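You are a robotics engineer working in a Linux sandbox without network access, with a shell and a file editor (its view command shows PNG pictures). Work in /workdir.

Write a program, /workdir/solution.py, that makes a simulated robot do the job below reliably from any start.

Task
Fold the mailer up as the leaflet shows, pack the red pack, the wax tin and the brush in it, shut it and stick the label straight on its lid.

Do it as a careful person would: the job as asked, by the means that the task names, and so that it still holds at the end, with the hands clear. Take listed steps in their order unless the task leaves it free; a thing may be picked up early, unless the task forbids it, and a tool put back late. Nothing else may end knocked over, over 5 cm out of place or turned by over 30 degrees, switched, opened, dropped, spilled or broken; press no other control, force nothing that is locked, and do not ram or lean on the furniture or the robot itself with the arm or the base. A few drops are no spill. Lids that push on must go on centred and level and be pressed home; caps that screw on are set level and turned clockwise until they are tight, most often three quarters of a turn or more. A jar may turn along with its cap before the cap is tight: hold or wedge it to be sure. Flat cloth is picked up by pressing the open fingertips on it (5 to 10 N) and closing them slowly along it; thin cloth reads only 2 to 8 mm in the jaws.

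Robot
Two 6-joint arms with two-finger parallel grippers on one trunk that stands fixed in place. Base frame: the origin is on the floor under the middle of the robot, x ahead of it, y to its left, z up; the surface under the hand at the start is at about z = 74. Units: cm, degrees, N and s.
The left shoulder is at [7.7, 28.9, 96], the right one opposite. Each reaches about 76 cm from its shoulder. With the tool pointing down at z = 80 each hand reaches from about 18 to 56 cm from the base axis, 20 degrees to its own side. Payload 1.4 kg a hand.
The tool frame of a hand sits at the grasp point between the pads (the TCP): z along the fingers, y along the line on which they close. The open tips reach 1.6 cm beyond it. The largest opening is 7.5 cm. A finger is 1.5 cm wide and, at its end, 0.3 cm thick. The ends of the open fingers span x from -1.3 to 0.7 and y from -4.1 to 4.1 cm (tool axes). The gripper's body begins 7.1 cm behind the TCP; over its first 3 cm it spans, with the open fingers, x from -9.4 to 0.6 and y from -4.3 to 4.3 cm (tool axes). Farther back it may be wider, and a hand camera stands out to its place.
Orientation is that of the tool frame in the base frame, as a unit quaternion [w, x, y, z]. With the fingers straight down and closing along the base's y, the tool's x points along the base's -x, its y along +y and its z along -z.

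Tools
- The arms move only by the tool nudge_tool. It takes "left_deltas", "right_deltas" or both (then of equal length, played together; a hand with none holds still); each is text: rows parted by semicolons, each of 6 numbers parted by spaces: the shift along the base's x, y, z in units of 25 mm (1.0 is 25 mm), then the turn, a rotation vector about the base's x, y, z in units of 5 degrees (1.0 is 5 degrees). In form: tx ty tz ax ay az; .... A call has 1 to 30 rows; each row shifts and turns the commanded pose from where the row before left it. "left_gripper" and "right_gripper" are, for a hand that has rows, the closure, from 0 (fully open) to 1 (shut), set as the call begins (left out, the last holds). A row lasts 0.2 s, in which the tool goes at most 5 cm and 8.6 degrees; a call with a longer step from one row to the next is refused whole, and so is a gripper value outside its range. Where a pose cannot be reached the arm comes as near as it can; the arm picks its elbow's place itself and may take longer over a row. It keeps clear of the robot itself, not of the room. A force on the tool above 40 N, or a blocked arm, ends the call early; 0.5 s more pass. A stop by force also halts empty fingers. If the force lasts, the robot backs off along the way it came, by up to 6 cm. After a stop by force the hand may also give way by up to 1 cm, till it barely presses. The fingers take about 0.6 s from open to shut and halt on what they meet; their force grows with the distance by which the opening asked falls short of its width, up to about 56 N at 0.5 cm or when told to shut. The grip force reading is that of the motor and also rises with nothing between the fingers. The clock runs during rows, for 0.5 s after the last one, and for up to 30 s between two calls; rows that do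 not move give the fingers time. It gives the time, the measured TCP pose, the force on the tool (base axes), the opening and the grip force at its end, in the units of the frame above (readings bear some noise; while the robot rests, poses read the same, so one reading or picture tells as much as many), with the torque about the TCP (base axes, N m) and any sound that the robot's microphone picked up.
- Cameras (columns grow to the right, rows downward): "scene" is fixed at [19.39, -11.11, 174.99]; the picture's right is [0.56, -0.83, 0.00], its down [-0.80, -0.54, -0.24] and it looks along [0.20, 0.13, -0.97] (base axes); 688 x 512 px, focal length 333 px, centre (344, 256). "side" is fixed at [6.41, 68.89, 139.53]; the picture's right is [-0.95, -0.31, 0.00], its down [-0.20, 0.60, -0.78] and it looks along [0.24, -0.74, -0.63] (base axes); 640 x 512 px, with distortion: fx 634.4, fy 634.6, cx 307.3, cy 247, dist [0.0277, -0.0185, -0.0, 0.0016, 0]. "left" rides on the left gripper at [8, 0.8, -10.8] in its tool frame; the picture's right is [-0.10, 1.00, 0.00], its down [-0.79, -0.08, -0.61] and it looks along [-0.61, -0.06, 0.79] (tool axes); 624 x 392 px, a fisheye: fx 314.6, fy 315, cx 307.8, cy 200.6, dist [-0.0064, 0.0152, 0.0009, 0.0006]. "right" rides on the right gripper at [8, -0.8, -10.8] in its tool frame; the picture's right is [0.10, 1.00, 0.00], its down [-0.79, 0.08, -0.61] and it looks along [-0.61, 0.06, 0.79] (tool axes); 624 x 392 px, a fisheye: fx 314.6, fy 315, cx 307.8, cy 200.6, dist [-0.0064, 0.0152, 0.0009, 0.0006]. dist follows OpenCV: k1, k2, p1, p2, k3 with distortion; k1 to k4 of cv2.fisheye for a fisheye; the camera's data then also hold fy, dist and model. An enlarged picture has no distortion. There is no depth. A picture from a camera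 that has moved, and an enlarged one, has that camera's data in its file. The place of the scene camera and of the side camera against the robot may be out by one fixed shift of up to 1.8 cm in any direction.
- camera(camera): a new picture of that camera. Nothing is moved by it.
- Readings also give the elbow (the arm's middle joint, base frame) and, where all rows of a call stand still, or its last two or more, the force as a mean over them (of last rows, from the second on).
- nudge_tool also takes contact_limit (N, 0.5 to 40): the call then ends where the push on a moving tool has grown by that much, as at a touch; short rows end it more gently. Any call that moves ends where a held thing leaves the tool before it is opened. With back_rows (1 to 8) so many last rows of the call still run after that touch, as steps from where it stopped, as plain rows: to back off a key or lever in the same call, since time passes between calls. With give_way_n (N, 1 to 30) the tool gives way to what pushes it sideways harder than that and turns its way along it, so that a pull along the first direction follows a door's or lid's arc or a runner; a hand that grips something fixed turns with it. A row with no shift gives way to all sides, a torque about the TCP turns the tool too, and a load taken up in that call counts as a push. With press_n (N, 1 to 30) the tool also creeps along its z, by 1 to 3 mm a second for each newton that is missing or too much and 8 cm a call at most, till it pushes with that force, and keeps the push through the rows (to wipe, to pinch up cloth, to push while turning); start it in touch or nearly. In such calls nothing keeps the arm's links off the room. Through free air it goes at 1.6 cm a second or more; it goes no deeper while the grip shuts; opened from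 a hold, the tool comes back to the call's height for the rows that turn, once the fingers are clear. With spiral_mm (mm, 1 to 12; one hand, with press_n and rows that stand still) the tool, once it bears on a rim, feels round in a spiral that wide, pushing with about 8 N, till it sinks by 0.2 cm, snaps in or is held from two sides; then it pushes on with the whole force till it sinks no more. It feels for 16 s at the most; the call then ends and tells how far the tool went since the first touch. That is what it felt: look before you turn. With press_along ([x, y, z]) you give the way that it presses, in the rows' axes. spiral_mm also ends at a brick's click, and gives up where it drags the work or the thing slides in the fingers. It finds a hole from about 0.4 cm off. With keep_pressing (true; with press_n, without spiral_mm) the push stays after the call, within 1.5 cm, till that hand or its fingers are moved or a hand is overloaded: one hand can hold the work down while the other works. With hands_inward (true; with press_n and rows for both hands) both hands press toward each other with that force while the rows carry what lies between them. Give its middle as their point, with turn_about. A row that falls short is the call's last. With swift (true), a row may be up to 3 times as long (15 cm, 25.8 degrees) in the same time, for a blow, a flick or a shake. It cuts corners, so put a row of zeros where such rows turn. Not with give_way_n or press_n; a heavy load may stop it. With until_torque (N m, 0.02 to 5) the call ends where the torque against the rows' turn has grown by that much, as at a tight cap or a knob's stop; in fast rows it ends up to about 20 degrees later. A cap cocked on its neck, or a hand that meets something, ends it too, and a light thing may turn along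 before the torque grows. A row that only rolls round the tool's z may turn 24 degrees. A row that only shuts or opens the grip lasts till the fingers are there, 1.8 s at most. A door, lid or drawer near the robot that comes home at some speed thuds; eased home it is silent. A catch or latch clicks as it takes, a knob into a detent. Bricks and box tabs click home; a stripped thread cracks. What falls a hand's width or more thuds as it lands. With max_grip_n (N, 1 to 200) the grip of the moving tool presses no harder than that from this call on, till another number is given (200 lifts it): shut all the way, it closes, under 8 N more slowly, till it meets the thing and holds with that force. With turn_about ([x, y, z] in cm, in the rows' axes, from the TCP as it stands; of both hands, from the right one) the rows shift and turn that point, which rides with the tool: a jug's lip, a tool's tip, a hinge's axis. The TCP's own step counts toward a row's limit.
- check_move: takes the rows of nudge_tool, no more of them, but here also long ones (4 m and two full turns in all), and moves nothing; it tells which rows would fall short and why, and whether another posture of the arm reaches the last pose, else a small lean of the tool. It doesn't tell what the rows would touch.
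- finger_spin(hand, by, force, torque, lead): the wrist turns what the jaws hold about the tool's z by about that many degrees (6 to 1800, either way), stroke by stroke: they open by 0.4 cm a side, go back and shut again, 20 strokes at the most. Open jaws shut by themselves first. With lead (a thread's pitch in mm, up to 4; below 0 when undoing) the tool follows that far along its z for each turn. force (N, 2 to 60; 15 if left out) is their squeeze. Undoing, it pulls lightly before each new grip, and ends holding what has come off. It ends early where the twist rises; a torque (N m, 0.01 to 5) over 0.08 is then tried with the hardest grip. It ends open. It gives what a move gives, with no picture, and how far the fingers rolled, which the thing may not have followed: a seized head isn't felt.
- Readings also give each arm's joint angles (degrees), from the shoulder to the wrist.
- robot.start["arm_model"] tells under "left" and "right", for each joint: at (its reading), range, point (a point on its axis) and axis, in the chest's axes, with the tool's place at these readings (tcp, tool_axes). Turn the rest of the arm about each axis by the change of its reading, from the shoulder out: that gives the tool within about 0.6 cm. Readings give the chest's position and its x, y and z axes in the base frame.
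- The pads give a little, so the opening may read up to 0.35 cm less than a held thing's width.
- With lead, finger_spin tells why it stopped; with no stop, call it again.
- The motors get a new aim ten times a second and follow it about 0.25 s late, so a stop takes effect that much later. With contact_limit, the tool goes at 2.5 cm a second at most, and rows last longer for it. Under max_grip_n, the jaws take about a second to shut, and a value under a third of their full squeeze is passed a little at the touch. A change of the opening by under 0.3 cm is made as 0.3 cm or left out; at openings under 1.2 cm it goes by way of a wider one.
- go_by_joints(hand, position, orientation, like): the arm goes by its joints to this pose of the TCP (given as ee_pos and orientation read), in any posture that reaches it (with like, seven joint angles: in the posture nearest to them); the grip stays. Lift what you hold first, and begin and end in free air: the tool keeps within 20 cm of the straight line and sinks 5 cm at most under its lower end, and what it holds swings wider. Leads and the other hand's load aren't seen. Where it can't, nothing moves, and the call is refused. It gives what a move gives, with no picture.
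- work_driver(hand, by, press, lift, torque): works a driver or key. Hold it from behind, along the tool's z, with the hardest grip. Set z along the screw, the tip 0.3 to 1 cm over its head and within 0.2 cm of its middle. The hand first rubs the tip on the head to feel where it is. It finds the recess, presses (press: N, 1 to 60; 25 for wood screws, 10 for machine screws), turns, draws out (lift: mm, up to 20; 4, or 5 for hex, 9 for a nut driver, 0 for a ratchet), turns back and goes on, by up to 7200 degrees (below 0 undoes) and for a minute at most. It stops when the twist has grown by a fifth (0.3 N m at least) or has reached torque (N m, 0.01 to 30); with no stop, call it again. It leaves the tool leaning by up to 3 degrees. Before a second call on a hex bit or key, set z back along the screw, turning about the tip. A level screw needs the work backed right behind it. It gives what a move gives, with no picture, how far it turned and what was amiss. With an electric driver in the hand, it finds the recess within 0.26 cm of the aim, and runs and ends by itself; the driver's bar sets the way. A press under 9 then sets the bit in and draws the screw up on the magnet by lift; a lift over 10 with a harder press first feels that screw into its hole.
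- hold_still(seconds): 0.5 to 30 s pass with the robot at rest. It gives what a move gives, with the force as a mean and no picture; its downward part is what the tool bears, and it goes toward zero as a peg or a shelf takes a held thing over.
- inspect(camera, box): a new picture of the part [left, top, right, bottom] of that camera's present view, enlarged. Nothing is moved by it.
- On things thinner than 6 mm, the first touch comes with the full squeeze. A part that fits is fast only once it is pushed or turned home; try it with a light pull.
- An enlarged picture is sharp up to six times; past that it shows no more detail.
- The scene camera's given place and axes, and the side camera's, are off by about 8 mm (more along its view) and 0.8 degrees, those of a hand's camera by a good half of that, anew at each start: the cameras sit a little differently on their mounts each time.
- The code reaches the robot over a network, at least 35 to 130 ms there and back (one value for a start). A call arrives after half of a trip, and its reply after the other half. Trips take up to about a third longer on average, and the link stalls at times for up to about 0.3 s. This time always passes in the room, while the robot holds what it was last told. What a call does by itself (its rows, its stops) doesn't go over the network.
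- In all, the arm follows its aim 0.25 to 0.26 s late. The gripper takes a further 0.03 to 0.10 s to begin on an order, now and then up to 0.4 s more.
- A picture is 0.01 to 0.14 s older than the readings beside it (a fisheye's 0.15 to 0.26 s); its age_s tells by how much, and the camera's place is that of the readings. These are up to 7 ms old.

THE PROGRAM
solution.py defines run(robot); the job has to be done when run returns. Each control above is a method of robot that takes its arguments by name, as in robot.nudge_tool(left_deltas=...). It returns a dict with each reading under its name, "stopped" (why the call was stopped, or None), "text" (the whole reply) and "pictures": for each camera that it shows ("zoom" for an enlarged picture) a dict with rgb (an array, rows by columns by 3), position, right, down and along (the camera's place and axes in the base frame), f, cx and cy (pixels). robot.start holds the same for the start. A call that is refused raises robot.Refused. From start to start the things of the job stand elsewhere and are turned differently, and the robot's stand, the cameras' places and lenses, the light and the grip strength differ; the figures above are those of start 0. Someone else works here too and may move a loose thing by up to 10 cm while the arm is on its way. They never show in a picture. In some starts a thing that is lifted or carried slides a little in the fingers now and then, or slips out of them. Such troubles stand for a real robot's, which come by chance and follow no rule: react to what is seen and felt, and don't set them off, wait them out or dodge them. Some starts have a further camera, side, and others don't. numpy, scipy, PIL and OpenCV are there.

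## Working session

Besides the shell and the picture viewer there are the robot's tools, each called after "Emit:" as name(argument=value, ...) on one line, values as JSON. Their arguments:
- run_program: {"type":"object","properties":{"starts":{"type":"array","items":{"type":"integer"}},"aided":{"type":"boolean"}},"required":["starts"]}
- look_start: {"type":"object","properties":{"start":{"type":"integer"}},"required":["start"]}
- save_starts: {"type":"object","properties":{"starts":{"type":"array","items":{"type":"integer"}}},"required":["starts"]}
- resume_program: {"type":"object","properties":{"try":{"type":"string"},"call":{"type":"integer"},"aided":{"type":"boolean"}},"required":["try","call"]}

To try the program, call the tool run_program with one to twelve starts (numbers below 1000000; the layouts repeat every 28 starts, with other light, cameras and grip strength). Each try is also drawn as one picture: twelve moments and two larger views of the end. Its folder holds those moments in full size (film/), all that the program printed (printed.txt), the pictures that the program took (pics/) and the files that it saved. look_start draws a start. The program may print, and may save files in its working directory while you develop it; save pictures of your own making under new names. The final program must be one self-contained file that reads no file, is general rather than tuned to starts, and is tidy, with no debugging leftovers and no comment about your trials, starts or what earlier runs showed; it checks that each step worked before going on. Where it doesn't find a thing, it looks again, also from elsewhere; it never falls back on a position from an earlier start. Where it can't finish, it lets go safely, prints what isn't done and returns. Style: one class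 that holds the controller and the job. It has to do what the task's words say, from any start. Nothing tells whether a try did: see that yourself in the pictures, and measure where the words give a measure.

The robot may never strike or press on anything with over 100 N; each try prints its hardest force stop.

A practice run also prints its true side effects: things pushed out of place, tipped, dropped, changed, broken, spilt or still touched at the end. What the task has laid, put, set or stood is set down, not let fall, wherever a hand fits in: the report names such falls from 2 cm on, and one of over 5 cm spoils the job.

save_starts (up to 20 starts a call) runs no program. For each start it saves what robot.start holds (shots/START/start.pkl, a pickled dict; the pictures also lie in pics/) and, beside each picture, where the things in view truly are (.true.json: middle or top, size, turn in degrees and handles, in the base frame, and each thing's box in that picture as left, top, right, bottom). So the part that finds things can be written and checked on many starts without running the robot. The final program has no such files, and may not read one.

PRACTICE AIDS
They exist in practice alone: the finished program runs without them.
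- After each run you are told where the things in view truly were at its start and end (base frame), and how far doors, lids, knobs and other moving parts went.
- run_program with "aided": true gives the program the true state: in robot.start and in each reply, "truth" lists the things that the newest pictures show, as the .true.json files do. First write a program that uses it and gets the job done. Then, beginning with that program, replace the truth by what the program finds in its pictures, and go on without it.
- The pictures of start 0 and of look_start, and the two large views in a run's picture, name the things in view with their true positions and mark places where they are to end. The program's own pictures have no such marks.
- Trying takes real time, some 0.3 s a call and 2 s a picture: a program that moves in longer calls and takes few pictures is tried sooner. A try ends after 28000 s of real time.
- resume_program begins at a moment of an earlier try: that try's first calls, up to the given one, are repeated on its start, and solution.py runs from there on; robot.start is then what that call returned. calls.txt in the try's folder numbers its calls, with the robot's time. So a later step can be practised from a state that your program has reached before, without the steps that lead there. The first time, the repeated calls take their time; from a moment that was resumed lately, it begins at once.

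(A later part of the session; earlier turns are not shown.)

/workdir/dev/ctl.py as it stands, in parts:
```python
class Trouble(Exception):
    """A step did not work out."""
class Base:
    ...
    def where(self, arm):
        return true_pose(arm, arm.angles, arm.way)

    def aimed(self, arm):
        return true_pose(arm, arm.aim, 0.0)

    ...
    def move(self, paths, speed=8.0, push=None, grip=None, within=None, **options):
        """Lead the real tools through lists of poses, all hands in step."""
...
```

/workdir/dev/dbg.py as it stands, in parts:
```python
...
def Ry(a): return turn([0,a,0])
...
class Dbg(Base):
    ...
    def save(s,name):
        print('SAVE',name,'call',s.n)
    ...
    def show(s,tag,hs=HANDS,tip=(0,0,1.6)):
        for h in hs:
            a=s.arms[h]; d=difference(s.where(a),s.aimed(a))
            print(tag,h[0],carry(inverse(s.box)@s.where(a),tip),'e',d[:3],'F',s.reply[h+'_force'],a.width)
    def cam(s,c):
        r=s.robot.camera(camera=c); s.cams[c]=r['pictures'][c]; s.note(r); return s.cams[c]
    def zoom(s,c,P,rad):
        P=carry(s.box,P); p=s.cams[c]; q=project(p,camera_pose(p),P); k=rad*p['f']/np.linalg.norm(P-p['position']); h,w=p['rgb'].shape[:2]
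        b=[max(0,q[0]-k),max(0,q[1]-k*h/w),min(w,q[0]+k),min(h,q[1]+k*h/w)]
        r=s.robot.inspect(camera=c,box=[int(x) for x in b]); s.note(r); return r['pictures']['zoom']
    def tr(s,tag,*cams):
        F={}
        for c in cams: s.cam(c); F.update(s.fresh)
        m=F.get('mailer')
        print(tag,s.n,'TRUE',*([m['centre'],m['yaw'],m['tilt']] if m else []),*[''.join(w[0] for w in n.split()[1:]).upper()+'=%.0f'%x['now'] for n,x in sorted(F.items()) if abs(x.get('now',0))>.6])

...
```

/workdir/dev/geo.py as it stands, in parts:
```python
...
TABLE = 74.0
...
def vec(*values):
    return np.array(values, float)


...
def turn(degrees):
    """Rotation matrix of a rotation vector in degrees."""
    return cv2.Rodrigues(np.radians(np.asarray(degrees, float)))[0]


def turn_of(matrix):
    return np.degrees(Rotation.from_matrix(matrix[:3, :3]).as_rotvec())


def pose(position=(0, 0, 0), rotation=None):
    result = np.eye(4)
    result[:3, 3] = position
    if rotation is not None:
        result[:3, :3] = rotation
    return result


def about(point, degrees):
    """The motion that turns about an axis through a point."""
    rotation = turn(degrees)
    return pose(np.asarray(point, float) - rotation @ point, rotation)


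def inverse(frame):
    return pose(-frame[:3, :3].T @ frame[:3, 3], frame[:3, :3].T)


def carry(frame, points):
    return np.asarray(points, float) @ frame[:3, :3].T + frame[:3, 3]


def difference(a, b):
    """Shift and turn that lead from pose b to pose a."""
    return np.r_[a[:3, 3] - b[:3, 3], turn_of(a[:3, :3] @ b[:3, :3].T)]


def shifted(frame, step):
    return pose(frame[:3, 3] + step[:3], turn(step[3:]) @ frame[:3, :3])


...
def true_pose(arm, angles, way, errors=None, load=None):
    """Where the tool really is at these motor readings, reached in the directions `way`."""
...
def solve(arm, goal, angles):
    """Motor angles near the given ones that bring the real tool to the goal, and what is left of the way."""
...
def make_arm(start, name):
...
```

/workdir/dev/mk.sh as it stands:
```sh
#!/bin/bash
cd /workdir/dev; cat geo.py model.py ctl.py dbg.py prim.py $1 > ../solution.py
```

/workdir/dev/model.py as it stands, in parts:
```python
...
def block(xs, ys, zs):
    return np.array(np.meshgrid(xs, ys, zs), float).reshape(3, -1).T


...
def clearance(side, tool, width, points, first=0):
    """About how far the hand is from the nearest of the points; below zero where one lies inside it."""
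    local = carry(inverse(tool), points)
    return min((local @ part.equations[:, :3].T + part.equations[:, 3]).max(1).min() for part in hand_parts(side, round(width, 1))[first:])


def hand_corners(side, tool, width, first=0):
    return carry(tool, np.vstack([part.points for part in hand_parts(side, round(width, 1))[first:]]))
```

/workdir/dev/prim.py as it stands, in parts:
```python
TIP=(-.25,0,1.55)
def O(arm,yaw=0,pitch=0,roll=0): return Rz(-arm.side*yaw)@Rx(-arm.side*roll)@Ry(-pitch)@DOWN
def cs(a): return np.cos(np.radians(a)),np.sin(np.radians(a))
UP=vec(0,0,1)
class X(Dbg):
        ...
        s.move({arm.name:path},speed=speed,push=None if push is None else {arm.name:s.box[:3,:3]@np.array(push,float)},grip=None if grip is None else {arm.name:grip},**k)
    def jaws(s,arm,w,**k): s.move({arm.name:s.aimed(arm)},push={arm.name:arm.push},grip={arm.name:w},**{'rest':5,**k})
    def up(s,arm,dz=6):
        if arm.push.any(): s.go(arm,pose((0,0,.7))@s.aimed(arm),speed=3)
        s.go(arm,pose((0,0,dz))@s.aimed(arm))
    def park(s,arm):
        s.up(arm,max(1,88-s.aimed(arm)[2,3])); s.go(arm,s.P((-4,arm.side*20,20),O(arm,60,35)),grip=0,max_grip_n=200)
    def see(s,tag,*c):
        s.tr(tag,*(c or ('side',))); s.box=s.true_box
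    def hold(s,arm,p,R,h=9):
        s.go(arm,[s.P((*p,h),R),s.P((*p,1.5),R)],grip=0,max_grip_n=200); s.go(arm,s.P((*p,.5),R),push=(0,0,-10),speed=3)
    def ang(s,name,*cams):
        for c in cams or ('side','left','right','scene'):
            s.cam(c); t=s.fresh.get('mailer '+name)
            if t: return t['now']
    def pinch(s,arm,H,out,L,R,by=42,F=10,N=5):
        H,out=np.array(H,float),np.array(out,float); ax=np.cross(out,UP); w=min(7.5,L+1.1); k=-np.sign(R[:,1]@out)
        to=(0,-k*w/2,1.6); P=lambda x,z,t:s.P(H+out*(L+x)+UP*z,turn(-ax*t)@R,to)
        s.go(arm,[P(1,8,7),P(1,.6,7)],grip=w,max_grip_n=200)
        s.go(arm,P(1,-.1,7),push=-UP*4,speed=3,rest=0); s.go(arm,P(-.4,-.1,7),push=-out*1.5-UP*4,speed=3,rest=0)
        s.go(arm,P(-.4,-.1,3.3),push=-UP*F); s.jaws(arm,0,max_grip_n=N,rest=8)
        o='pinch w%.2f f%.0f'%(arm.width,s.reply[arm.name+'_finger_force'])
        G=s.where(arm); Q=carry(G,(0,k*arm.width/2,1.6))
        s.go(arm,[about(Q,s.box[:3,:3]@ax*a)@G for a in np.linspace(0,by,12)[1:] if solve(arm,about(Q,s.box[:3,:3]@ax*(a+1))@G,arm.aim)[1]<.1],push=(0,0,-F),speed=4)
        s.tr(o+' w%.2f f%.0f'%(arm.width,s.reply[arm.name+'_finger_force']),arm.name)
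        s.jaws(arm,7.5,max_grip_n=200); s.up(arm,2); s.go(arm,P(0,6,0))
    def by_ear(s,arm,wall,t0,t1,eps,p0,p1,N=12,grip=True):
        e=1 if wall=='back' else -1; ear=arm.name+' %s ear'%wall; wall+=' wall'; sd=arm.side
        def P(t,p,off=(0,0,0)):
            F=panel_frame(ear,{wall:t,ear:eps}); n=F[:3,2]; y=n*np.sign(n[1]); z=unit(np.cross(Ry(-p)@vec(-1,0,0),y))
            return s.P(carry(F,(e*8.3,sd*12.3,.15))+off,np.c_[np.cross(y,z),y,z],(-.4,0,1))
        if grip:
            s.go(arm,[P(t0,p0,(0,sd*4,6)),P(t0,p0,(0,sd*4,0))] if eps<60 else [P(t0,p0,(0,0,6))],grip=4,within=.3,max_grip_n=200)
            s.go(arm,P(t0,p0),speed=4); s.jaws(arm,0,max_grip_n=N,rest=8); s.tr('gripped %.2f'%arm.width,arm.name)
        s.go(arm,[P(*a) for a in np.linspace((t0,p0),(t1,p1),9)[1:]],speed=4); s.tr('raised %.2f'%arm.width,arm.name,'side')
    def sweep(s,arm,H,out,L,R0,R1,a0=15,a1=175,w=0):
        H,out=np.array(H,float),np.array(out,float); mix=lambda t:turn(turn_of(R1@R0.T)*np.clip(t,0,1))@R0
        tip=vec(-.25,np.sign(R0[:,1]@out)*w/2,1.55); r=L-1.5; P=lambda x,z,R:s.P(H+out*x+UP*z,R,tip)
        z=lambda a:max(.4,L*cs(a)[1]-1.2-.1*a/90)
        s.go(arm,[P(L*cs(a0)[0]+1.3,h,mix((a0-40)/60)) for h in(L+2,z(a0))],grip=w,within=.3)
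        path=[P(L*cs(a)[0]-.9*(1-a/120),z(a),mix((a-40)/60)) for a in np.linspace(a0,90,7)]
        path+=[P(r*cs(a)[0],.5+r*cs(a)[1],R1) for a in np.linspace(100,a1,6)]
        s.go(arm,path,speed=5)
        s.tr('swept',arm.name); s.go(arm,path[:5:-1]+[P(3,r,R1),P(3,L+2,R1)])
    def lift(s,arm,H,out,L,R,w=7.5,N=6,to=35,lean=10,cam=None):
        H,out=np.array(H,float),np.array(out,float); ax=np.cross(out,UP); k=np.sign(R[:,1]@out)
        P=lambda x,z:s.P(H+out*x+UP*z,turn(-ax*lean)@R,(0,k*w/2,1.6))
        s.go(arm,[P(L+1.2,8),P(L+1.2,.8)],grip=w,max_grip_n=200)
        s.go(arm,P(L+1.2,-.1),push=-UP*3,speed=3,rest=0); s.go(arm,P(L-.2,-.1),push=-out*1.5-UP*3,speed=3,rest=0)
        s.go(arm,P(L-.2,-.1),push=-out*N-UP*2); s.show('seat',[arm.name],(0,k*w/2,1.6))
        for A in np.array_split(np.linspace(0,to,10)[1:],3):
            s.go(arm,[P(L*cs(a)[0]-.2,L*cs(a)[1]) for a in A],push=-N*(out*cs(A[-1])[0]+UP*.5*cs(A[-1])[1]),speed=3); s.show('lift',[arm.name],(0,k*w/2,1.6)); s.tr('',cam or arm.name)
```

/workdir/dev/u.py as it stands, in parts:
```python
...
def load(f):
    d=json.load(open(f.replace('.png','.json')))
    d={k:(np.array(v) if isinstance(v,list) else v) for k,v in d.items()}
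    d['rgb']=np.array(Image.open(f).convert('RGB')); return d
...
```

Emit:
resume_program(try="023_start11", call=49, aided=true)

```text
start 11: the program ran to its end; ended at 113 s after 15 calls; force stops 0; side effects: so mailer is still touched; picture: runs/027_start11/film.png
truly, at the start (base frame, cm): mailer middle [40.7, 4.3, 74.1], turned -89.0 degrees; red pack middle [36.5, -25.7, 74.8], turned -16.0 degrees; mailer inside top [41.1, 4.3, 74.3], turned -89.0 degrees; wax tin middle [55.3, -17.1, 74.8], turned 142.0 degrees; brush middle [45.2, -26.0, 74.9], turned 73.0 degrees; label middle [39.4, 39.2, 81.5], turned -87.0 degrees; mailer right inner wall middle [40.9, -15.6, 74.1], turned to 0.0 degrees (shut 90.0, open 0.0); mailer left front ear middle [31.9, 16.2, 74.1], turned to -0.0 degrees (shut 90.0, open 0.0); mailer front wall middle [31.9, 4.2, 74.1], turned to 0.0 degrees (shut 90.0, open 0.0); mailer right wall top middle [40.8, -12.2, 74.1], turned to 0.0 degrees (shut 90.0, open 0.0); mailer right outer wall middle [40.8, -8.7, 74.1], turned to -0.0 degrees (shut 90.0, open 0.0); mailer right front ear middle [32.1, -7.8, 74.1], turned to -0.0 degrees (shut 90.0, open 0.0); mailer left outer wall middle [40.5, 17.3, 74.1], turned to -0.0 degrees (shut 90.0, open 0.0); mailer left wall top middle [40.5, 20.8, 74.1], turned to 0.0 degrees (shut 90.0, open 0.0); mailer left inner wall middle [40.5, 24.2, 74.1], turned to 0.0 degrees (shut 90.0, open 0.0); mailer right back ear middle [49.5, -7.6, 74.1], turned to 0.0 degrees (shut 90.0, open 0.0)
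truly, at the end (base frame, cm): mailer middle [41.2, 4.7, 74.1], turned -88.0 degrees; red pack middle [36.5, -25.7, 74.8], turned -16.0 degrees; mailer inside top [41.6, 4.8, 74.3], turned -88.0 degrees; wax tin middle [55.3, -17.1, 74.8], turned 142.0 degrees; brush middle [45.2, -26.0, 74.9], turned 73.0 degrees; label middle [39.4, 39.2, 81.5], turned -87.0 degrees; mailer front wall middle [32.4, 4.4, 74.2], turned to 0.0 degrees (shut 90.0, open 0.0); mailer left outer wall middle [40.7, 17.7, 74.2], turned to 0.0 degrees (shut 90.0, open 0.0); mailer back wall middle [50.0, 5.1, 74.2], turned to 0.0 degrees (shut 90.0, open 0.0); mailer left front ear middle [32.1, 16.4, 74.2], turned to 0.0 degrees (shut 90.0, open 0.0); mailer right front ear middle [32.9, -7.6, 74.2], turned to 0.0 degrees (shut 90.0, open 0.0); mailer left back ear middle [49.4, 15.0, 76.6], turned to 80.2 degrees (shut 90.0, open 0.0); mailer right outer wall middle [41.6, -8.2, 74.2], turned to 0.0 degrees (shut 90.0, open 0.0); mailer left wall top middle [40.5, 21.2, 74.2], turned to -0.0 degrees (shut 90.0, open 0.0); mailer right wall top middle [41.8, -11.7, 74.2], turned to -0.0 degrees (shut 90.0, open 0.0); mailer right back ear middle [50.2, -4.8, 76.6], turned to 80.8 degrees (shut 90.0, open 0.0)
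truly, parts that move: mailer right inner wall turns from 90 (shut) to 0 (open) degrees: 0 at the start, 0 to 0 on the way, -0 at the end; mailer left front ear turns from 90 (shut) to 0 (open) degrees: -0 at the start, -0 to -0 on the way, 0 at the end; mailer front wall turns from 90 (shut) to 0 (open) degrees: 0 at the start, 0 to 0 on the way, 0 at the end; mailer right wall top turns from 90 (shut) to 0 (open) degrees: 0 at the start, 0 to 0 on the way, -0 at the end; mailer right outer wall turns from 90 (shut) to 0 (open) degrees: -0 at the start, -0 to -0 on the way, 0 at the end; mailer right front ear turns from 90 (shut) to 0 (open) degrees: -0 at the start, -0 to -0 on the way, 0 at the end; mailer left outer wall turns from 90 (shut) to 0 (open) degrees: -0 at the start, -0 to -0 on the way, 0 at the end; mailer left wall top turns from 90 (shut) to 0 (open) degrees: 0 at the start, 0 to 0 on the way, -0 at the end
seat r [-13.    -3.04   0.2 ] e [-1.19 -0.51  0.1 ] F [-10.0, -5.8, 11.5] 7.5
lift r [-8.24 -1.94  2.75] e [3.   0.4  1.46] F [-0.7, -0.8, -3.1] 7.5
 60 TRUE [41.2, 4.7, 74.1] -88.0 0 LBE=80
lift r [-8.02 -2.25  3.75] e [2.62 0.12 0.94] F [-1.4, -0.1, -2.8] 7.5
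 62 TRUE [41.2, 4.7, 74.1] -88.0 0 LBE=80 RBE=81
lift r [-7.62 -2.73  4.66] e [ 2.07 -0.31  0.5 ] F [-1.3, 0.4, -3.7] 7.5
 64 TRUE [41.2, 4.7, 74.1] -88.0 0 LBE=80 RBE=81
```

```bash
cd /workdir/dev; cat > e1.py <<'EOF'
def pinch2(s,arm,H,out,L,R,by=20,F=12,N=200,d=.15,rows=4,name='front wall',F2=None,pic=False):
    H,out=np.array(H,float),np.array(out,float); ax=np.cross(out,UP); w=min(7.5,L+1.6); k=-np.sign(R[:,1]@out)
    ti,to=vec(0,k*w/2,1.6),vec(0,-k*w/2,1.6); mid=H+out*(L/2+.1)
    P=lambda z,t,tip:s.P(mid-out*k*tip[1]+UP*z,turn(-ax*t)@R,tip)
    Z=lambda tip:carry(inverse(s.box)@s.where(arm),tip)
    s.go(arm,[P(4,7,to),P(.6,7,to)],grip=w,max_grip_n=200,within=.25)
    s.go(arm,P(-.2,7,to),push=-UP*6,speed=3); zo=Z(to)[2]
    s.go(arm,P(.1,-1,ti),push=-UP*6,speed=3); zi=Z(ti)[2]
    t=np.degrees((zi-zo)/L)
    s.go(arm,P(zi-.1,t,ti),push=-UP*F,speed=3)
    o='zo %.2f zi %.2f | %s %s'%(zo,zi,Z(to),Z(ti))
    s.jaws(arm,L-d,max_grip_n=N,rest=6); ti,to=vec(0,k*arm.width/2,1.6),vec(0,-k*arm.width/2,1.6)
    o+=' w%.2f f%.0f %s %s'%(arm.width,s.reply[arm.name+'_finger_force'],Z(to),Z(ti))
    if pic: s.cam('side'); s.zoom('side',Z(to),4)
    G=s.aimed(arm); Q=carry(G,ti)
    s.go(arm,[about(Q,s.box[:3,:3]@ax*a)@G for a in np.linspace(0,by,rows+1)[1:]],push=(0,0,-(F2 or F)),speed=12,rest=0)
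    print(o,'-> w%.2f f%.0f rot %.0f'%(arm.width,s.reply[arm.name+'_finger_force'],np.degrees(np.arcsin((Z(to)[2]-zo-Z(ti)[2]+zi)/arm.width))),'ANG',s.ang(name,arm.name,'side','left'))
    if pic: s.zoom('side',Z(to),4)
    s.jaws(arm,7.5,max_grip_n=200); s.up(arm,2); s.cam(arm.name); s.box=s.true_box
def go(robot):
    b=X(robot,('023',49)); L,R=b.left,b.right
    b.up(R,6); b.park(L); b.go(R,b.P((-8,-5,8),O(R,90,0)))
    for k in [dict(pic=True),dict(N=4),dict(F=8,N=4),dict(F=20),dict(d=.4,N=6),dict(d=.4,N=3,F=8)]:
        print(k,end=' '); pinch2(b,R,(-5.65,-5,0),(-1,0,0),6.25,O(R,90,0),**k)
EOF
./mk.sh e1.py
```

```text
(no output)
```

Emit:
resume_program(try="023_start11", call=49, aided=true)

```text
start 11: the program ran to its end; ended at 208 s after 77 calls; force stops 0; side effects: none; picture: runs/028_start11/film.png
truly, at the start (base frame, cm): mailer middle [40.7, 4.3, 74.1], turned -89.0 degrees; red pack middle [36.5, -25.7, 74.8], turned -16.0 degrees; mailer inside top [41.1, 4.3, 74.3], turned -89.0 degrees; wax tin middle [55.3, -17.1, 74.8], turned 142.0 degrees; brush middle [45.2, -26.0, 74.9], turned 73.0 degrees; label middle [39.4, 39.2, 81.5], turned -87.0 degrees; mailer right inner wall middle [40.9, -15.6, 74.1], turned to 0.0 degrees (shut 90.0, open 0.0); mailer left front ear middle [31.9, 16.2, 74.1], turned to -0.0 degrees (shut 90.0, open 0.0); mailer front wall middle [31.9, 4.2, 74.1], turned to 0.0 degrees (shut 90.0, open 0.0); mailer right wall top middle [40.8, -12.2, 74.1], turned to 0.0 degrees (shut 90.0, open 0.0); mailer right outer wall middle [40.8, -8.7, 74.1], turned to -0.0 degrees (shut 90.0, open 0.0); mailer right front ear middle [32.1, -7.8, 74.1], turned to -0.0 degrees (shut 90.0, open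 0.0); mailer left outer wall middle [40.5, 17.3, 74.1], turned to -0.0 degrees (shut 90.0, open 0.0); mailer left wall top middle [40.5, 20.8, 74.1], turned to 0.0 degrees (shut 90.0, open 0.0); mailer left inner wall middle [40.5, 24.2, 74.1], turned to 0.0 degrees (shut 90.0, open 0.0); mailer right back ear middle [49.5, -7.6, 74.1], turned to 0.0 degrees (shut 90.0, open 0.0)
truly, at the end (base frame, cm): mailer middle [40.5, 4.8, 74.2], turned -90.0 degrees; red pack middle [36.5, -25.7, 74.8], turned -16.0 degrees; mailer inside top [40.9, 4.8, 74.3], turned -90.0 degrees; wax tin middle [55.3, -17.1, 74.8], turned 142.0 degrees; brush middle [45.2, -26.0, 74.9], turned 73.0 degrees; label middle [39.4, 39.2, 81.5], turned -87.0 degrees; mailer front wall middle [31.8, 4.8, 74.4], turned to 4.7 degrees (shut 90.0, open 0.0); mailer right front ear middle [31.8, -7.1, 74.4], turned to 0.0 degrees (shut 90.0, open 0.0); mailer right outer wall middle [40.4, -8.2, 74.2], turned to 0.0 degrees (shut 90.0, open 0.0); mailer right wall top middle [40.4, -11.7, 74.2], turned to -0.0 degrees (shut 90.0, open 0.0); mailer left front ear middle [31.9, 16.8, 74.4], turned to 0.0 degrees (shut 90.0, open 0.0); mailer right inner wall middle [40.4, -15.1, 74.2], turned to 0.0 degrees (shut 90.0, open 0.0); mailer right back ear middle [49.1, -5.1, 76.6], turned to 80.6 degrees (shut 90.0, open 0.0); mailer back wall middle [49.3, 4.8, 74.2], turned to -0.0 degrees (shut 90.0, open 0.0); mailer left outer wall middle [40.6, 17.8, 74.2], turned to 0.0 degrees (shut 90.0, open 0.0); mailer left inner wall middle [40.6, 24.7, 74.2], turned to -0.0 degrees (shut 90.0, open 0.0)
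truly, parts that move: mailer right inner wall turns from 90 (shut) to 0 (open) degrees: 0 at the start, 0 to 0 on the way, 0 at the end; mailer left front ear turns from 90 (shut) to 0 (open) degrees: -0 at the start, -0 to -0 on the way, 0 at the end; mailer front wall turns from 90 (shut) to 0 (open) degrees: 0 at the start, 0 to 19.2 on the way, 4.7 at the end; mailer right wall top turns from 90 (shut) to 0 (open) degrees: 0 at the start, 0 to 0 on the way, -0 at the end; mailer right outer wall turns from 90 (shut) to 0 (open) degrees: -0 at the start, -0 to -0 on the way, 0 at the end; mailer right front ear turns from 90 (shut) to 0 (open) degrees: -0 at the start, -0 to -0 on the way, 0 at the end; mailer left outer wall turns from 90 (shut) to 0 (open) degrees: -0 at the start, -0 to 0.1 on the way, 0 at the end; mailer left wall top turns from 90 (shut) to 0 (open) degrees: 0 at the start, 0 to 0 on the way, -0 at the end
{'pic': True} zo -0.14 zi 0.07 | [-12.93  -5.36  -0.22] [-5.43 -5.34 -0.01] w6.10 f0 [-12.07  -5.35  -0.22] [-5.98 -5.37 -0.01] -> w6.03 f0 rot 19 ANG 0.0
{'N': 4} zo -0.15 zi 0.06 | [-13.02  -5.36  -0.21] [-5.52 -5.37  0.  ] w6.05 f2 [-12.1   -5.33  -0.22] [-6.05 -5.34  0.01] -> w5.98 f0 rot 20 ANG 0.0
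{'F': 8, 'N': 4} zo -0.15 zi 0.09 | [-12.91  -5.18  -0.17] [-5.41 -5.17  0.07] w6.02 f1 [-12.02  -5.13  -0.17] [-6.01 -5.13  0.08] -> w5.96 f0 rot 19 ANG 0.2
{'F': 20} zo -0.16 zi 0.06 | [-13.02  -5.22  -0.34] [-5.53 -5.23 -0.12] w6.19 f2 [-12.3   -5.21  -0.31] [-6.12 -5.24 -0.11] -> w6.06 f0 rot 19 ANG 0.4
{'d': 0.4, 'N': 6} zo -0.15 zi 0.08 | [-12.81  -5.33  -0.25] [-5.32 -5.31  0.01] w5.78 f6 [-12.09  -5.24  -0.22] [-6.31 -5.26  0.  ] -> w5.77 f6 rot 19 ANG 19.2
{'d': 0.4, 'N': 3, 'F': 8} zo -0.15 zi 0.08 | [-12.87  -5.29  -0.17] [-5.37 -5.28  0.06] w6.05 f3 [-12.06  -5.2   -0.17] [-6.02 -5.21  0.06] -> w5.95 f0 rot 19 ANG 4.7
```

```bash
cd /workdir/dev; python3 - <<'EOF'
s=open('e1.py').read()
s=s[:s.index('def go(')]+'''def go(robot):
    b=X(robot,('023',49)); L,R=b.left,b.right
    b.up(R,6); b.park(L); b.go(R,b.P((-8,-5,8),O(R,90,0)))
    for k in [dict(N=6,F=14),dict(N=8,F=14),dict(N=6,F=20),dict(N=4,F=12)]:
        print(k,end=' '); pinch2(b,R,(-5.65,-5,0),(-1,0,0),6.25,O(R,90,0),d=1.5,**k)
    for k in [dict(N=6,F=14),dict(N=8,F=14),dict(N=6,F=20),dict(N=4,F=12)]:
        print(k,end=' '); pinch2(b,R,(-8,-9.5,0),(0,-1,0),5.15,O(R,0,5),d=1.5,name='right front ear',**k)
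    pinch2(b,R,(0,-16.8,0),(0,-1,0),6.0,O(R,0,5),d=1.5,name='right inner wall',N=6,F=14)
    pinch2(b,R,(-5.65,-5,0),(-1,0,0),6.25,O(R,90,0),d=1.5,N=6,F=14,by=40,rows=6)
'''
s=s.replace("o='zo %.2f zi %.2f | %s %s'%(zo,zi,Z(to),Z(ti))","o='zo %.2f zi %.2f'%(zo,zi)")
open('e1.py','w').write(s)
EOF
./mk.sh e1.py
```

```text
(no output)
```

Emit:
resume_program(try="023_start11", call=49, aided=true)

```text
start 11: the program ran to its end; ended at 338 s after 121 calls; force stops 0; side effects: so mailer is still touched; so mailer front is still touched; picture: runs/029_start11/film.png
truly, at the start (base frame, cm): mailer middle [40.7, 4.3, 74.1], turned -89.0 degrees; red pack middle [36.5, -25.7, 74.8], turned -16.0 degrees; mailer inside top [41.1, 4.3, 74.3], turned -89.0 degrees; wax tin middle [55.3, -17.1, 74.8], turned 142.0 degrees; brush middle [45.2, -26.0, 74.9], turned 73.0 degrees; label middle [39.4, 39.2, 81.5], turned -87.0 degrees; mailer right inner wall middle [40.9, -15.6, 74.1], turned to 0.0 degrees (shut 90.0, open 0.0); mailer left front ear middle [31.9, 16.2, 74.1], turned to -0.0 degrees (shut 90.0, open 0.0); mailer front wall middle [31.9, 4.2, 74.1], turned to 0.0 degrees (shut 90.0, open 0.0); mailer right wall top middle [40.8, -12.2, 74.1], turned to 0.0 degrees (shut 90.0, open 0.0); mailer right outer wall middle [40.8, -8.7, 74.1], turned to -0.0 degrees (shut 90.0, open 0.0); mailer right front ear middle [32.1, -7.8, 74.1], turned to -0.0 degrees (shut 90.0, open 0.0); mailer left outer wall middle [40.5, 17.3, 74.1], turned to -0.0 degrees (shut 90.0, open 0.0); mailer left wall top middle [40.5, 20.8, 74.1], turned to 0.0 degrees (shut 90.0, open 0.0); mailer left inner wall middle [40.5, 24.2, 74.1], turned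 to 0.0 degrees (shut 90.0, open 0.0); mailer right back ear middle [49.5, -7.6, 74.1], turned to 0.0 degrees (shut 90.0, open 0.0)
truly, at the end (base frame, cm): mailer middle [40.9, 5.7, 74.2], turned -96.0 degrees; red pack middle [36.5, -25.7, 74.8], turned -16.0 degrees; mailer inside top [41.3, 5.7, 74.3], turned -96.0 degrees; wax tin middle [55.3, -17.1, 74.8], turned 142.0 degrees; brush middle [45.2, -26.0, 74.9], turned 73.0 degrees; label middle [39.4, 39.2, 81.5], turned -87.0 degrees; mailer front wall middle [32.2, 6.6, 74.3], turned to 3.1 degrees (shut 90.0, open 0.0); mailer right front ear middle [31.1, -5.3, 74.8], turned to 10.4 degrees (shut 90.0, open 0.0); mailer right outer wall middle [39.6, -7.2, 74.2], turned to 0.0 degrees (shut 90.0, open 0.0); mailer right wall top middle [39.3, -10.7, 74.2], turned to -0.4 degrees (shut 90.0, open 0.0); mailer right inner wall middle [38.9, -14.1, 74.3], turned to 3.2 degrees (shut 90.0, open 0.0); mailer left front ear middle [33.4, 18.5, 74.3], turned to 0.0 degrees (shut 90.0, open 0.0); mailer right back ear middle [48.5, -5.0, 76.6], turned to 80.3 degrees (shut 90.0, open 0.0); mailer back wall middle [49.7, 4.8, 74.2], turned to -0.0 degrees (shut 90.0, open 0.0); mailer left outer wall middle [42.2, 18.6, 74.2], turned to 0.0 degrees (shut 90.0, open 0.0); mailer left inner wall middle [42.8, 25.5, 74.2], turned to -0.0 degrees (shut 90.0, open 0.0)
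truly, parts that move: mailer right inner wall turns from 90 (shut) to 0 (open) degrees: 0 at the start, 0 to 18.7 on the way, 3.2 at the end; mailer left front ear turns from 90 (shut) to 0 (open) degrees: -0 at the start, -0 to 0.1 on the way, 0 at the end; mailer front wall turns from 90 (shut) to 0 (open) degrees: 0 at the start, 0 to 20.8 on the way, 3.1 at the end; mailer right wall top turns from 90 (shut) to 0 (open) degrees: 0 at the start, -0.4 to 0.9 on the way, -0.4 at the end; mailer right outer wall turns from 90 (shut) to 0 (open) degrees: -0 at the start, -0 to 0.2 on the way, 0 at the end; mailer right front ear turns from 90 (shut) to 0 (open) degrees: -0 at the start, -0 to 29.9 on the way, 10.4 at the end; mailer left outer wall turns from 90 (shut) to 0 (open) degrees: -0 at the start, -0 to -0 on the way, 0 at the end; mailer left wall top turns from 90 (shut) to 0 (open) degrees: 0 at the start, 0 to 0 on the way, -0 at the end
{'N': 6, 'F': 14} zo -0.14 zi 0.07 w5.59 f5 [-11.83  -5.29  -0.24] [-6.24 -5.29 -0.02] -> w4.73 f0 rot 23 ANG 0.0
{'N': 8, 'F': 14} zo -0.14 zi 0.07 w5.96 f7 [-12.12  -5.24  -0.24] [-6.17 -5.25 -0.04] -> w5.95 f6 rot 19 ANG 19.1
{'N': 6, 'F': 20} zo -0.16 zi 0.09 w5.94 f7 [-12.27  -5.24  -0.33] [-6.33 -5.27 -0.12] -> w5.94 f6 rot 19 ANG 20.8
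{'N': 4, 'F': 12} zo -0.13 zi 0.07 w6.10 f4 [-12.1   -5.    -0.23] [-6.   -5.01 -0.01] -> w4.76 f0 rot 25 ANG 4.1
{'N': 6, 'F': 14} zo -0.11 zi 0.18 w4.76 f6 [ -8.29 -15.11  -0.18] [ -8.3  -10.35   0.05] -> w4.75 f5 rot 20 ANG 19.6
{'N': 8, 'F': 14} zo -0.12 zi 0.16 w5.28 f6 [ -8.5  -15.27  -0.18] [ -8.52 -10.     0.06] -> w4.94 f5 rot 21 ANG 23.4
{'N': 6, 'F': 20} zo -0.11 zi 0.14 w5.40 f10 [ -8.43 -15.34  -0.24] [-8.45 -9.95 -0.02] -> w5.32 f6 rot 20 ANG 26.6
{'N': 4, 'F': 12} zo -0.07 zi 0.16 w5.71 f4 [ -8.35 -15.21  -0.16] [-8.36 -9.51  0.07] -> w5.38 f5 rot 21 ANG 29.9
zo -0.14 zi 0.14 w5.75 f4 [ -0.2  -23.16  -0.21] [ -0.22 -17.42   0.03] -> w5.77 f5 rot 19 ANG 18.7
TROUBLE Trouble('the right arm cannot reach [33.  1. 77.] [ 44.  76.  36.  86.  65. -45.]') [('go', 494), ('pinch2', 482), ('go', 415)] pinch2(b,R,(-5.65,-5,0),(-1,0,0),6.25,O(R,90,0),d=1.5,N=6,F=14,by=40,rows=6)
```

```bash
cd /workdir/dev; cat > off.py <<'EOF'
import pickle
for f in ('geo','model','ctl','dbg','prim'): exec(open('/workdir/dev/%s.py'%f).read())
st=pickle.load(open('/workdir/shots/11/start.pkl','rb'))
Lf,Rt=make_arm(st,'left'),make_arm(st,'right')
def TT(p,R,tip=TIP): return pose(np.array(p,float)-R@np.array(tip,float),R)
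def ik(arm,T,q=None):
    q=arm.zero.copy() if q is None else q
    A=true_pose(arm,q,0.); g=difference(T,A)
    for t in (.33,.66,1): q,m=solve(arm,shifted(A,g*t),q)
    return q,m
EOF
cat > k1.py <<'EOF'
from off import *
print(Rt.limits.T, Rt.points, Rt.axes)
for x in (26,29,32,36):
  for y in (-12,-5,2):
    o=[]
    for p in (0,10,20,30):
        best=0
        for a in range(10,61,5):
            q,m=ik(Rt,TT((x,y,74.3),Ry(a)@O(Rt,90,p),(0,-3,1.6)))
            if m<.1: best=a
        o.append(best)
    print(x,y,o)
EOF
python3 k1.py
```

```text
[[-145.5  -85.5    4.5  -85.5    4.5 -115.5]
 [ 170.5  115.5  172.5   85.5  175.5  115.5]] [[  6.   -30.    91.91]
 [  7.86 -29.28  96.  ]
 [ 16.61 -25.89 120.68]
 [ 40.11 -16.79 119.52]
 [ 43.81 -15.36 112.13]
 [ 40.11 -16.74 108.59]] [[ 0.    0.    1.  ]
 [-0.36  0.93  0.  ]
 [-0.36  0.93  0.  ]
 [-0.36  0.93  0.  ]
 [-0.93 -0.36 -0.  ]
 [-0.    0.01 -1.  ]]
26 -12 [50, 55, 55, 60]
26 -5 [45, 50, 55, 60]
26 2 [40, 45, 55, 60]
29 -12 [45, 50, 55, 55]
29 -5 [40, 45, 50, 55]
29 2 [35, 40, 50, 55]
32 -12 [40, 45, 50, 50]
32 -5 [35, 40, 45, 50]
32 2 [30, 35, 45, 50]
36 -12 [35, 40, 40, 45]
36 -5 [30, 35, 40, 45]
36 2 [20, 30, 35, 45]
```

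```bash
cd /workdir/dev; python3 - <<'EOF'
s=open('prim.py').read()
a=s.index('    def pinch('); b=s.index('    def by_ear(')
s=s[:a]+'''    def pinch(s,arm,H,out,L,R,by=40,F=18,N=8):
        H,out=np.array(H,float),np.array(out,float); ax=np.cross(out,UP); w=min(7.5,L+1.6); k=-np.sign(R[:,1]@out)
        low=.5 if R[2,0]<-.03 else -.25
        ti,to=vec(low,k*w/2,1.6),vec(low,-k*w/2,1.6); mid=H+out*(L/2+.1)
        P=lambda z,t,tip:s.P(mid-out*k*tip[1]+UP*z,turn(-ax*t)@R,tip)
        Z=lambda tip:carry(inverse(s.box)@s.where(arm),tip)
        s.go(arm,[P(4,7,to),P(.6,7,to)],grip=w,max_grip_n=200,within=.25)
        s.go(arm,P(-.2,7,to),push=-UP*6,speed=3); zo=Z(to)[2]
        s.go(arm,P(.1,-1,ti),push=-UP*6,speed=3); zi=Z(ti)[2]
        t=np.degrees((zi-zo)/L)+.3
        s.go(arm,P(zi-.1,t,ti),push=-UP*F,speed=3)
        s.jaws(arm,L-1.5,max_grip_n=N,rest=6); o='pinch zo %.2f zi %.2f w%.2f'%(zo,zi,arm.width)
        G=s.aimed(arm); Q=carry(G,(low,k*arm.width/2,1.6))
        s.go(arm,[about(Q,s.box[:3,:3]@ax*a)@G for a in np.linspace(0,by,int(by/7)+2)[1:]],push=(0,0,-F),speed=12,rest=0)
        ok=arm.width>L-1.3; s.tr(o+' w%.2f'%arm.width,arm.name)
        s.jaws(arm,7.5,max_grip_n=200); s.up(arm,2); s.go(arm,P(6,0,to)); return ok
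    def go(s,arm,path,speed=12,push=None,grip=None,**k):
        w=arm.width if grip is None else grip; obs={'plate':block((16.5,13,9,5),np.arange(-42,42,1.5),(79.2,81,83,85,86.2))}
        for n in ('red pack','wax tin','brush'):
            if n in s.things: obs[n]=block((-2,0,2),(-2,0,2),.9)+s.things[n]['centre']
        for T in path if isinstance(path,list) else [path]:
            c={n:clearance(arm.side,T,w,p) for n,p in obs.items()}; c['table']=hand_corners(arm.side,T,w,4)[:,2].min()-TABLE
            bad={n:round(v,1) for n,v in c.items() if v<.4}
            if bad: print('NEAR',s.n,arm.name,bad); break
        s.move({arm.name:path},speed=speed,push=None if push is None else {arm.name:s.box[:3,:3]@np.array(push,float)},grip=None if grip is None else {arm.name:grip},**k)
    def air_ear(s,arm):
        sd=arm.side; R=O(arm,90,40); w=4.6; tip=(-1,np.sign(R[0,1])*w/2,1.55); P=lambda u,v,z=2.6:s.P((u,sd*v,z),R,tip)
        s.go(arm,[P(-8.5,11.8,10),P(-8.5,11.8)],grip=w,max_grip_n=200,within=.3)
        s.go(arm,[P(-5,11.8),P(-3.2,11.2),P(-2.7,9.5),P(-3,7.8),P(-3.3,6.9)],speed=5); s.tr('ear swept',arm.name)
        s.jaws(arm,0,max_grip_n=20); s.tr('ear pinched %.2f'%arm.width,arm.name)
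        s.jaws(arm,w,max_grip_n=200); s.go(arm,[P(-2.9,9),P(-2.9,11.2),P(-2.9,11.2,10)],speed=8)
'''+s[b:]
a=s.index('    def go('); b=s.index('    def jaws(')
s=s[:a]+s[b:]
s=s[:s.index('    def lift(')]
open('prim.py','w').write(s)
EOF
cat > e1.py <<'EOF'
def go(robot):
    b=X(robot,('023',49)); L,R=b.left,b.right
    b.up(R,6); b.park(L); b.go(R,b.P((-8,-5,8),O(R,90,0)))
    for i in range(3):
        ok=b.pinch(R,(-5.65,-6.5,0),(-1,0,0),6.25,O(R,90,18),by=38); b.see('front','right')
        if ok: break
    b.hold(L,(-1.5,6),O(L,70,35,0),12)
    b.sweep(R,(-5.65,-6,0),(-1,0,0),6.25,O(R,90,30,-12),O(R,90,30,0),14,100,w=4); b.see('front','right')
    b.up(L,2); b.hold(L,(3.5,6),O(L,70,35,0),3)
    b.sweep(R,(-5.65,-6,0),(-1,0,0),6.25,O(R,90,30,-8),O(R,90,30,0),48,176,w=4); b.see('front','right'); b.save('front')
    b.air_ear(R); b.see('ear','right'); b.save('rear')
    b.up(L,9); b.hold(R,(0,-3),O(R,70,35,0),10)
    b.air_ear(L); b.see('ear','left','side'); b.save('lear')
EOF
./mk.sh e1.py
```

```text
(no output)
```

Emit:
resume_program(try="023_start11", call=49, aided=true)

```text
start 11: the program ran to its end; ended at 234 s after 72 calls; force stops 0; side effects: so mailer is still touched; picture: runs/030_start11/film.png
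truly, at the start (base frame, cm): mailer middle [40.7, 4.3, 74.1], turned -89.0 degrees; red pack middle [36.5, -25.7, 74.8], turned -16.0 degrees; mailer inside top [41.1, 4.3, 74.3], turned -89.0 degrees; wax tin middle [55.3, -17.1, 74.8], turned 142.0 degrees; brush middle [45.2, -26.0, 74.9], turned 73.0 degrees; label middle [39.4, 39.2, 81.5], turned -87.0 degrees; mailer right inner wall middle [40.9, -15.6, 74.1], turned to 0.0 degrees (shut 90.0, open 0.0); mailer left front ear middle [31.9, 16.2, 74.1], turned to -0.0 degrees (shut 90.0, open 0.0); mailer front wall middle [31.9, 4.2, 74.1], turned to 0.0 degrees (shut 90.0, open 0.0); mailer right wall top middle [40.8, -12.2, 74.1], turned to 0.0 degrees (shut 90.0, open 0.0); mailer right outer wall middle [40.8, -8.7, 74.1], turned to -0.0 degrees (shut 90.0, open 0.0); mailer right front ear middle [32.1, -7.8, 74.1], turned to -0.0 degrees (shut 90.0, open 0.0); mailer left outer wall middle [40.5, 17.3, 74.1], turned to -0.0 degrees (shut 90.0, open 0.0); mailer left wall top middle [40.5, 20.8, 74.1], turned to 0.0 degrees (shut 90.0, open 0.0); mailer left inner wall middle [40.5, 24.2, 74.1], turned to 0.0 degrees (shut 90.0, open 0.0); mailer right back ear middle [49.5, -7.6, 74.1], turned to 0.0 degrees (shut 90.0, open 0.0)
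truly, at the end (base frame, cm): mailer middle [41.1, 4.7, 74.1], turned -87.0 degrees; red pack middle [36.5, -25.7, 74.8], turned -16.0 degrees; mailer inside top [41.5, 4.8, 74.3], turned -87.0 degrees; wax tin middle [55.3, -17.1, 74.8], turned 142.0 degrees; brush middle [45.2, -26.0, 74.9], turned 73.0 degrees; label middle [39.4, 39.2, 81.5], turned -87.0 degrees; mailer right outer wall middle [41.9, -8.2, 74.2], turned to 0.0 degrees (shut 90.0, open 0.0); mailer front wall middle [32.4, 4.2, 74.8], turned to 11.9 degrees (shut 90.0, open 0.0); mailer right front ear middle [33.3, -7.8, 74.7], turned to -0.9 degrees (shut 90.0, open 0.0); mailer left front ear middle [31.8, 16.2, 74.8], turned to 0.0 degrees (shut 90.0, open 0.0); mailer right back ear middle [50.4, -4.6, 76.6], turned to 80.6 degrees (shut 90.0, open 0.0); mailer back wall middle [49.9, 5.3, 74.1], turned to -0.0 degrees (shut 90.0, open 0.0); mailer left outer wall middle [40.3, 17.7, 74.2], turned to 0.0 degrees (shut 90.0, open 0.0); mailer right wall top middle [42.1, -11.7, 74.2], turned to -0.0 degrees (shut 90.0, open 0.0); mailer left wall top middle [40.1, 21.2, 74.2], turned to 0.0 degrees (shut 90.0, open 0.0); mailer left inner wall middle [39.9, 24.6, 74.2], turned to 0.0 degrees (shut 90.0, open 0.0)
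truly, parts that move: mailer right inner wall turns from 90 (shut) to 0 (open) degrees: 0 at the start, 0 to 0 on the way, -0 at the end; mailer left front ear turns from 90 (shut) to 0 (open) degrees: -0 at the start, -0 to -0 on the way, 0 at the end; mailer front wall turns from 90 (shut) to 0 (open) degrees: 0 at the start, 0 to 37.3 on the way, 11.9 at the end; mailer right wall top turns from 90 (shut) to 0 (open) degrees: 0 at the start, 0 to 0 on the way, -0 at the end; mailer right outer wall turns from 90 (shut) to 0 (open) degrees: -0 at the start, -0 to -0 on the way, 0 at the end; mailer right front ear turns from 90 (shut) to 0 (open) degrees: -0 at the start, -0.9 to 0.3 on the way, -0.9 at the end; mailer left outer wall turns from 90 (shut) to 0 (open) degrees: -0 at the start, -0 to -0 on the way, 0 at the end; mailer left wall top turns from 90 (shut) to 0 (open) degrees: 0 at the start, 0 to 0 on the way, 0 at the end
pinch zo -0.12 zi 0.09 w5.28 w4.68 61 TRUE [40.5, 4.6, 74.2] -89.0 0 RBE=81
front 66 TRUE [40.8, 4.8, 74.2] -89.0 0 RBE=81
pinch zo -0.13 zi 0.11 w5.60 w5.59 74 TRUE [40.5, 4.7, 74.1] -89.0 0 FW=37 RBE=81
front 79 TRUE [40.5, 4.7, 74.2] -89.0 0 FW=10 RBE=81
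swept 87 TRUE [41.1, 4.7, 74.1] -87.0 0 FW=15 LBE=80
front 89 TRUE [41.1, 4.7, 74.1] -87.0 0 FW=15 LBE=80
swept 96 TRUE [41.1, 4.7, 74.1] -87.0 0 FW=15 LBE=80 RBE=81
front 98 TRUE [41.1, 4.7, 74.1] -87.0 0 FW=15 LBE=80
SAVE front call 98
ear swept 103 TRUE [41.1, 4.7, 74.1] -87.0 0 FW=12 LBE=80 RFE=-1
ear pinched 0.00 105 TRUE [41.1, 4.7, 74.1] -87.0 0 FW=12 LBE=80 RFE=-1
ear 108 TRUE [41.1, 4.7, 74.1] -87.0 0 FW=12 LBE=80 RFE=-1
SAVE rear call 108
ear swept 115 TRUE [41.1, 4.7, 74.1] -87.0 0 FW=12 RBE=81 RFE=-1
ear pinched 0.00 117 TRUE [41.1, 4.7, 74.1] -87.0 0 FW=12 LBE=80 RBE=81 RFE=-1
ear 121 TRUE [41.1, 4.7, 74.1] -87.0 0 FW=12 RBE=81 RFE=-1
SAVE lear call 121
```

```bash
cd /workdir/dev; python3 - <<'EOF'
s=open('prim.py').read()
s=s[:s.index('    def sweep(')]+'''    def sweep(s,arm,H,out,L,R0,R1,a0=15,a1=175,w=0):
        H,out=np.array(H,float),np.array(out,float); mix=lambda t:turn(turn_of(R1@R0.T)*np.clip(t,0,1))@R0
        tip=vec(-.25,np.sign(R0[:,1]@out)*w/2,1.55); r=L-1.5; P=lambda x,z,R:s.P(H+out*x+UP*z,R,tip)
        pts=[(L+1.2,.6),(L-1.8,.7),(L-2.8,1.8)] if a0<35 else [(L+.5,2.2)]
        s.go(arm,[P(pts[0][0],L+2,R0),P(*pts[0],R0)],grip=w,within=.2)
        path=[P(*p,R0) for p in pts[1:]]+[P(1.4,2.4,R0),P(0,r-1,mix(.5))]
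        path+=[P(r*cs(a)[0],.5+r*cs(a)[1],R1) for a in np.linspace(110,a1,5)]
        s.go(arm,path,speed=5)
        s.show('swept',[arm.name],tip); s.tr('swept',arm.name); s.go(arm,path[:-6:-1]+[P(3,r,R1),P(3,L+2,R1)])
'''
open('prim.py','w').write(s)
EOF
cat > e1.py <<'EOF'
def need(b,name,lo):
    a=b.things['mailer '+name]['now']
    if a<lo: raise Trouble('%s %s'%(name,a))
def go(robot):
    b=X(robot,('030',79)); L,R=b.left,b.right; b.see('','right')
    b.hold(L,(-1.5,6),O(L,70,35,0),12)
    b.sweep(R,(-5.65,-6,0),(-1,0,0),6.25,O(R,90,30,-12),O(R,90,30,0),14,115,w=4); b.see('front','right'); need(b,'front wall',35)
    b.up(L,2); b.hold(L,(3.5,6),O(L,70,35,0),3)
    b.sweep(R,(-5.65,-6,0),(-1,0,0),6.25,O(R,90,30,-8),O(R,90,30,0),48,180,w=4); b.see('front','right'); b.save('front'); need(b,'front wall',70)
    b.air_ear(R); b.see('ear','right'); b.save('rear')
    b.up(L,9); b.hold(R,(0,-3),O(R,70,35,0),10)
    b.air_ear(L); b.see('ear','left','side'); b.save('lear')
EOF
sed -n '1,3p' e1.py >> prim.py; ./mk.sh e1.py
```

```text
(no output)
```

Emit:
resume_program(try="030_start11", call=79, aided=true)

```text
start 11: the program ran to its end; ended at 172 s after 11 calls; force stops 0; side effects: so mailer is still touched; picture: runs/031_start11/film.png
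truly, at the start (base frame, cm): mailer middle [40.7, 4.3, 74.1], turned -89.0 degrees; red pack middle [36.5, -25.7, 74.8], turned -16.0 degrees; mailer inside top [41.1, 4.3, 74.3], turned -89.0 degrees; wax tin middle [55.3, -17.1, 74.8], turned 142.0 degrees; brush middle [45.2, -26.0, 74.9], turned 73.0 degrees; label middle [39.4, 39.2, 81.5], turned -87.0 degrees; mailer right inner wall middle [40.9, -15.6, 74.1], turned to 0.0 degrees (shut 90.0, open 0.0); mailer left front ear middle [31.9, 16.2, 74.1], turned to -0.0 degrees (shut 90.0, open 0.0); mailer front wall middle [31.9, 4.2, 74.1], turned to 0.0 degrees (shut 90.0, open 0.0); mailer right wall top middle [40.8, -12.2, 74.1], turned to 0.0 degrees (shut 90.0, open 0.0); mailer right outer wall middle [40.8, -8.7, 74.1], turned to -0.0 degrees (shut 90.0, open 0.0); mailer right front ear middle [32.1, -7.8, 74.1], turned to -0.0 degrees (shut 90.0, open 0.0); mailer left outer wall middle [40.5, 17.3, 74.1], turned to -0.0 degrees (shut 90.0, open 0.0); mailer left wall top middle [40.5, 20.8, 74.1], turned to 0.0 degrees (shut 90.0, open 0.0); mailer left inner wall middle [40.5, 24.2, 74.1], turned to 0.0 degrees (shut 90.0, open 0.0); mailer right back ear middle [49.5, -7.6, 74.1], turned to 0.0 degrees (shut 90.0, open 0.0)
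truly, at the end (base frame, cm): mailer middle [42.5, 5.2, 74.1], turned -80.0 degrees; red pack middle [36.5, -25.7, 74.8], turned -16.0 degrees; mailer inside top [42.9, 5.3, 74.3], turned -80.0 degrees; wax tin middle [55.3, -17.1, 74.8], turned 142.0 degrees; brush middle [45.2, -26.0, 74.9], turned 73.0 degrees; label middle [39.4, 39.2, 81.5], turned -87.0 degrees; mailer left outer wall middle [40.2, 18.0, 74.2], turned to 0.0 degrees (shut 90.0, open 0.0); mailer left front ear middle [32.0, 15.5, 74.8], turned to 0.0 degrees (shut 90.0, open 0.0); mailer front wall middle [34.0, 3.7, 74.9], turned to 13.1 degrees (shut 90.0, open 0.0); mailer left wall top middle [39.6, 21.4, 74.2], turned to 0.0 degrees (shut 90.0, open 0.0); mailer right front ear middle [36.2, -8.1, 74.8], turned to 0.3 degrees (shut 90.0, open 0.0); mailer left back ear middle [49.3, 16.5, 76.6], turned to 80.1 degrees (shut 90.0, open 0.0); mailer left inner wall middle [39.0, 24.8, 74.2], turned to 0.0 degrees (shut 90.0, open 0.0); mailer back wall middle [51.2, 6.8, 74.2], turned to 0.0 degrees (shut 90.0, open 0.0); mailer right outer wall middle [44.8, -7.6, 74.2], turned to 0.0 degrees (shut 90.0, open 0.0); mailer right wall top middle [45.5, -11.0, 74.2], turned to -0.0 degrees (shut 90.0, open 0.0)
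truly, parts that move: mailer right inner wall turns from 90 (shut) to 0 (open) degrees: 0 at the start, 0 to 0 on the way, -0 at the end; mailer left front ear turns from 90 (shut) to 0 (open) degrees: -0 at the start, -0 to -0 on the way, 0 at the end; mailer front wall turns from 90 (shut) to 0 (open) degrees: 0 at the start, 0 to 37.3 on the way, 13.1 at the end; mailer right wall top turns from 90 (shut) to 0 (open) degrees: 0 at the start, 0 to 0 on the way, -0 at the end; mailer right outer wall turns from 90 (shut) to 0 (open) degrees: -0 at the start, -0 to -0 on the way, 0 at the end; mailer right front ear turns from 90 (shut) to 0 (open) degrees: -0 at the start, -0 to 0.3 on the way, 0.3 at the end; mailer left outer wall turns from 90 (shut) to 0 (open) degrees: -0 at the start, -0 to -0 on the way, 0 at the end; mailer left wall top turns from 90 (shut) to 0 (open) degrees: 0 at the start, 0 to 0 on the way, 0 at the end
 80 TRUE [40.5, 4.7, 74.2] -89.0 0 FW=10 RBE=81
swept r [-3.87 -6.17  4.77] e [-0.22 -0.15 -0.03] F [-4.8, -2.0, 0.9] 3.98
swept 88 TRUE [42.5, 5.2, 74.1] -80.0 0 FW=13 LBE=80
front 90 TRUE [42.5, 5.2, 74.1] -80.0 0 FW=13 LBE=80
TROUBLE Trouble('front wall 13.1') [('go', 486), ('need', 482)] b.sweep(R,(-5.65,-6,0),(-1,0,0),6.25,O(R,90,30,-12),O(R,90,30,0),14,115,w=4); b.see('front
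```

```bash
cd /workdir/dev; python3 - <<'EOF'
s=open('prim.py').read()
s=s.replace("pts=[(L+1.2,.6),(L-1.8,.7),(L-2.8,1.8)] if a0<35 else [(L+.5,2.2)]","pts=[(L+1.2,.5),(L-1.2,.5),(L-1.8,1.8),(L-2.8,L/2)]")
s=s.replace("[P(1.4,2.4,R0),P(0,r-1,mix(.5))]","[P(1.4,r-1,R0),P(0,r-.5,mix(.5))]")
s=s.replace("def hold(s,arm,p,R,h=9):","def hold(s,arm,p,R,h=9,F=16):").replace("push=(0,0,-10),speed=3)\n    def ang","push=(0,0,-F),speed=3)\n    def ang")
open('prim.py','w').write(s)
EOF
cat > e1.py <<'EOF'
def go(robot):
    b=X(robot,('030',79)); L,R=b.left,b.right; b.see('','right')
    b.go(R,b.P((-11,-5,9),O(R,90,42)))
    b.hold(L,(2.6,3.2),O(L,90,42,0),12); b.show('hold',['left'])
    b.sweep(R,(-5.65,-3.2,0),(-1,0,0),6.25,O(R,90,42,-18),O(R,90,42,0),14,180,w=4); b.see('front','right'); b.save('front'); need(b,'front wall',70)
    b.air_ear(R); b.see('ear','right'); b.save('rear')
    b.up(L,9); b.go(L,b.P((-8,10,12),O(L,90,40))); b.hold(R,(0,-3),O(R,70,35,0),10)
    b.air_ear(L); b.see('ear','left','side'); b.save('lear')
EOF
./mk.sh e1.py
```

```text
(no output)
```

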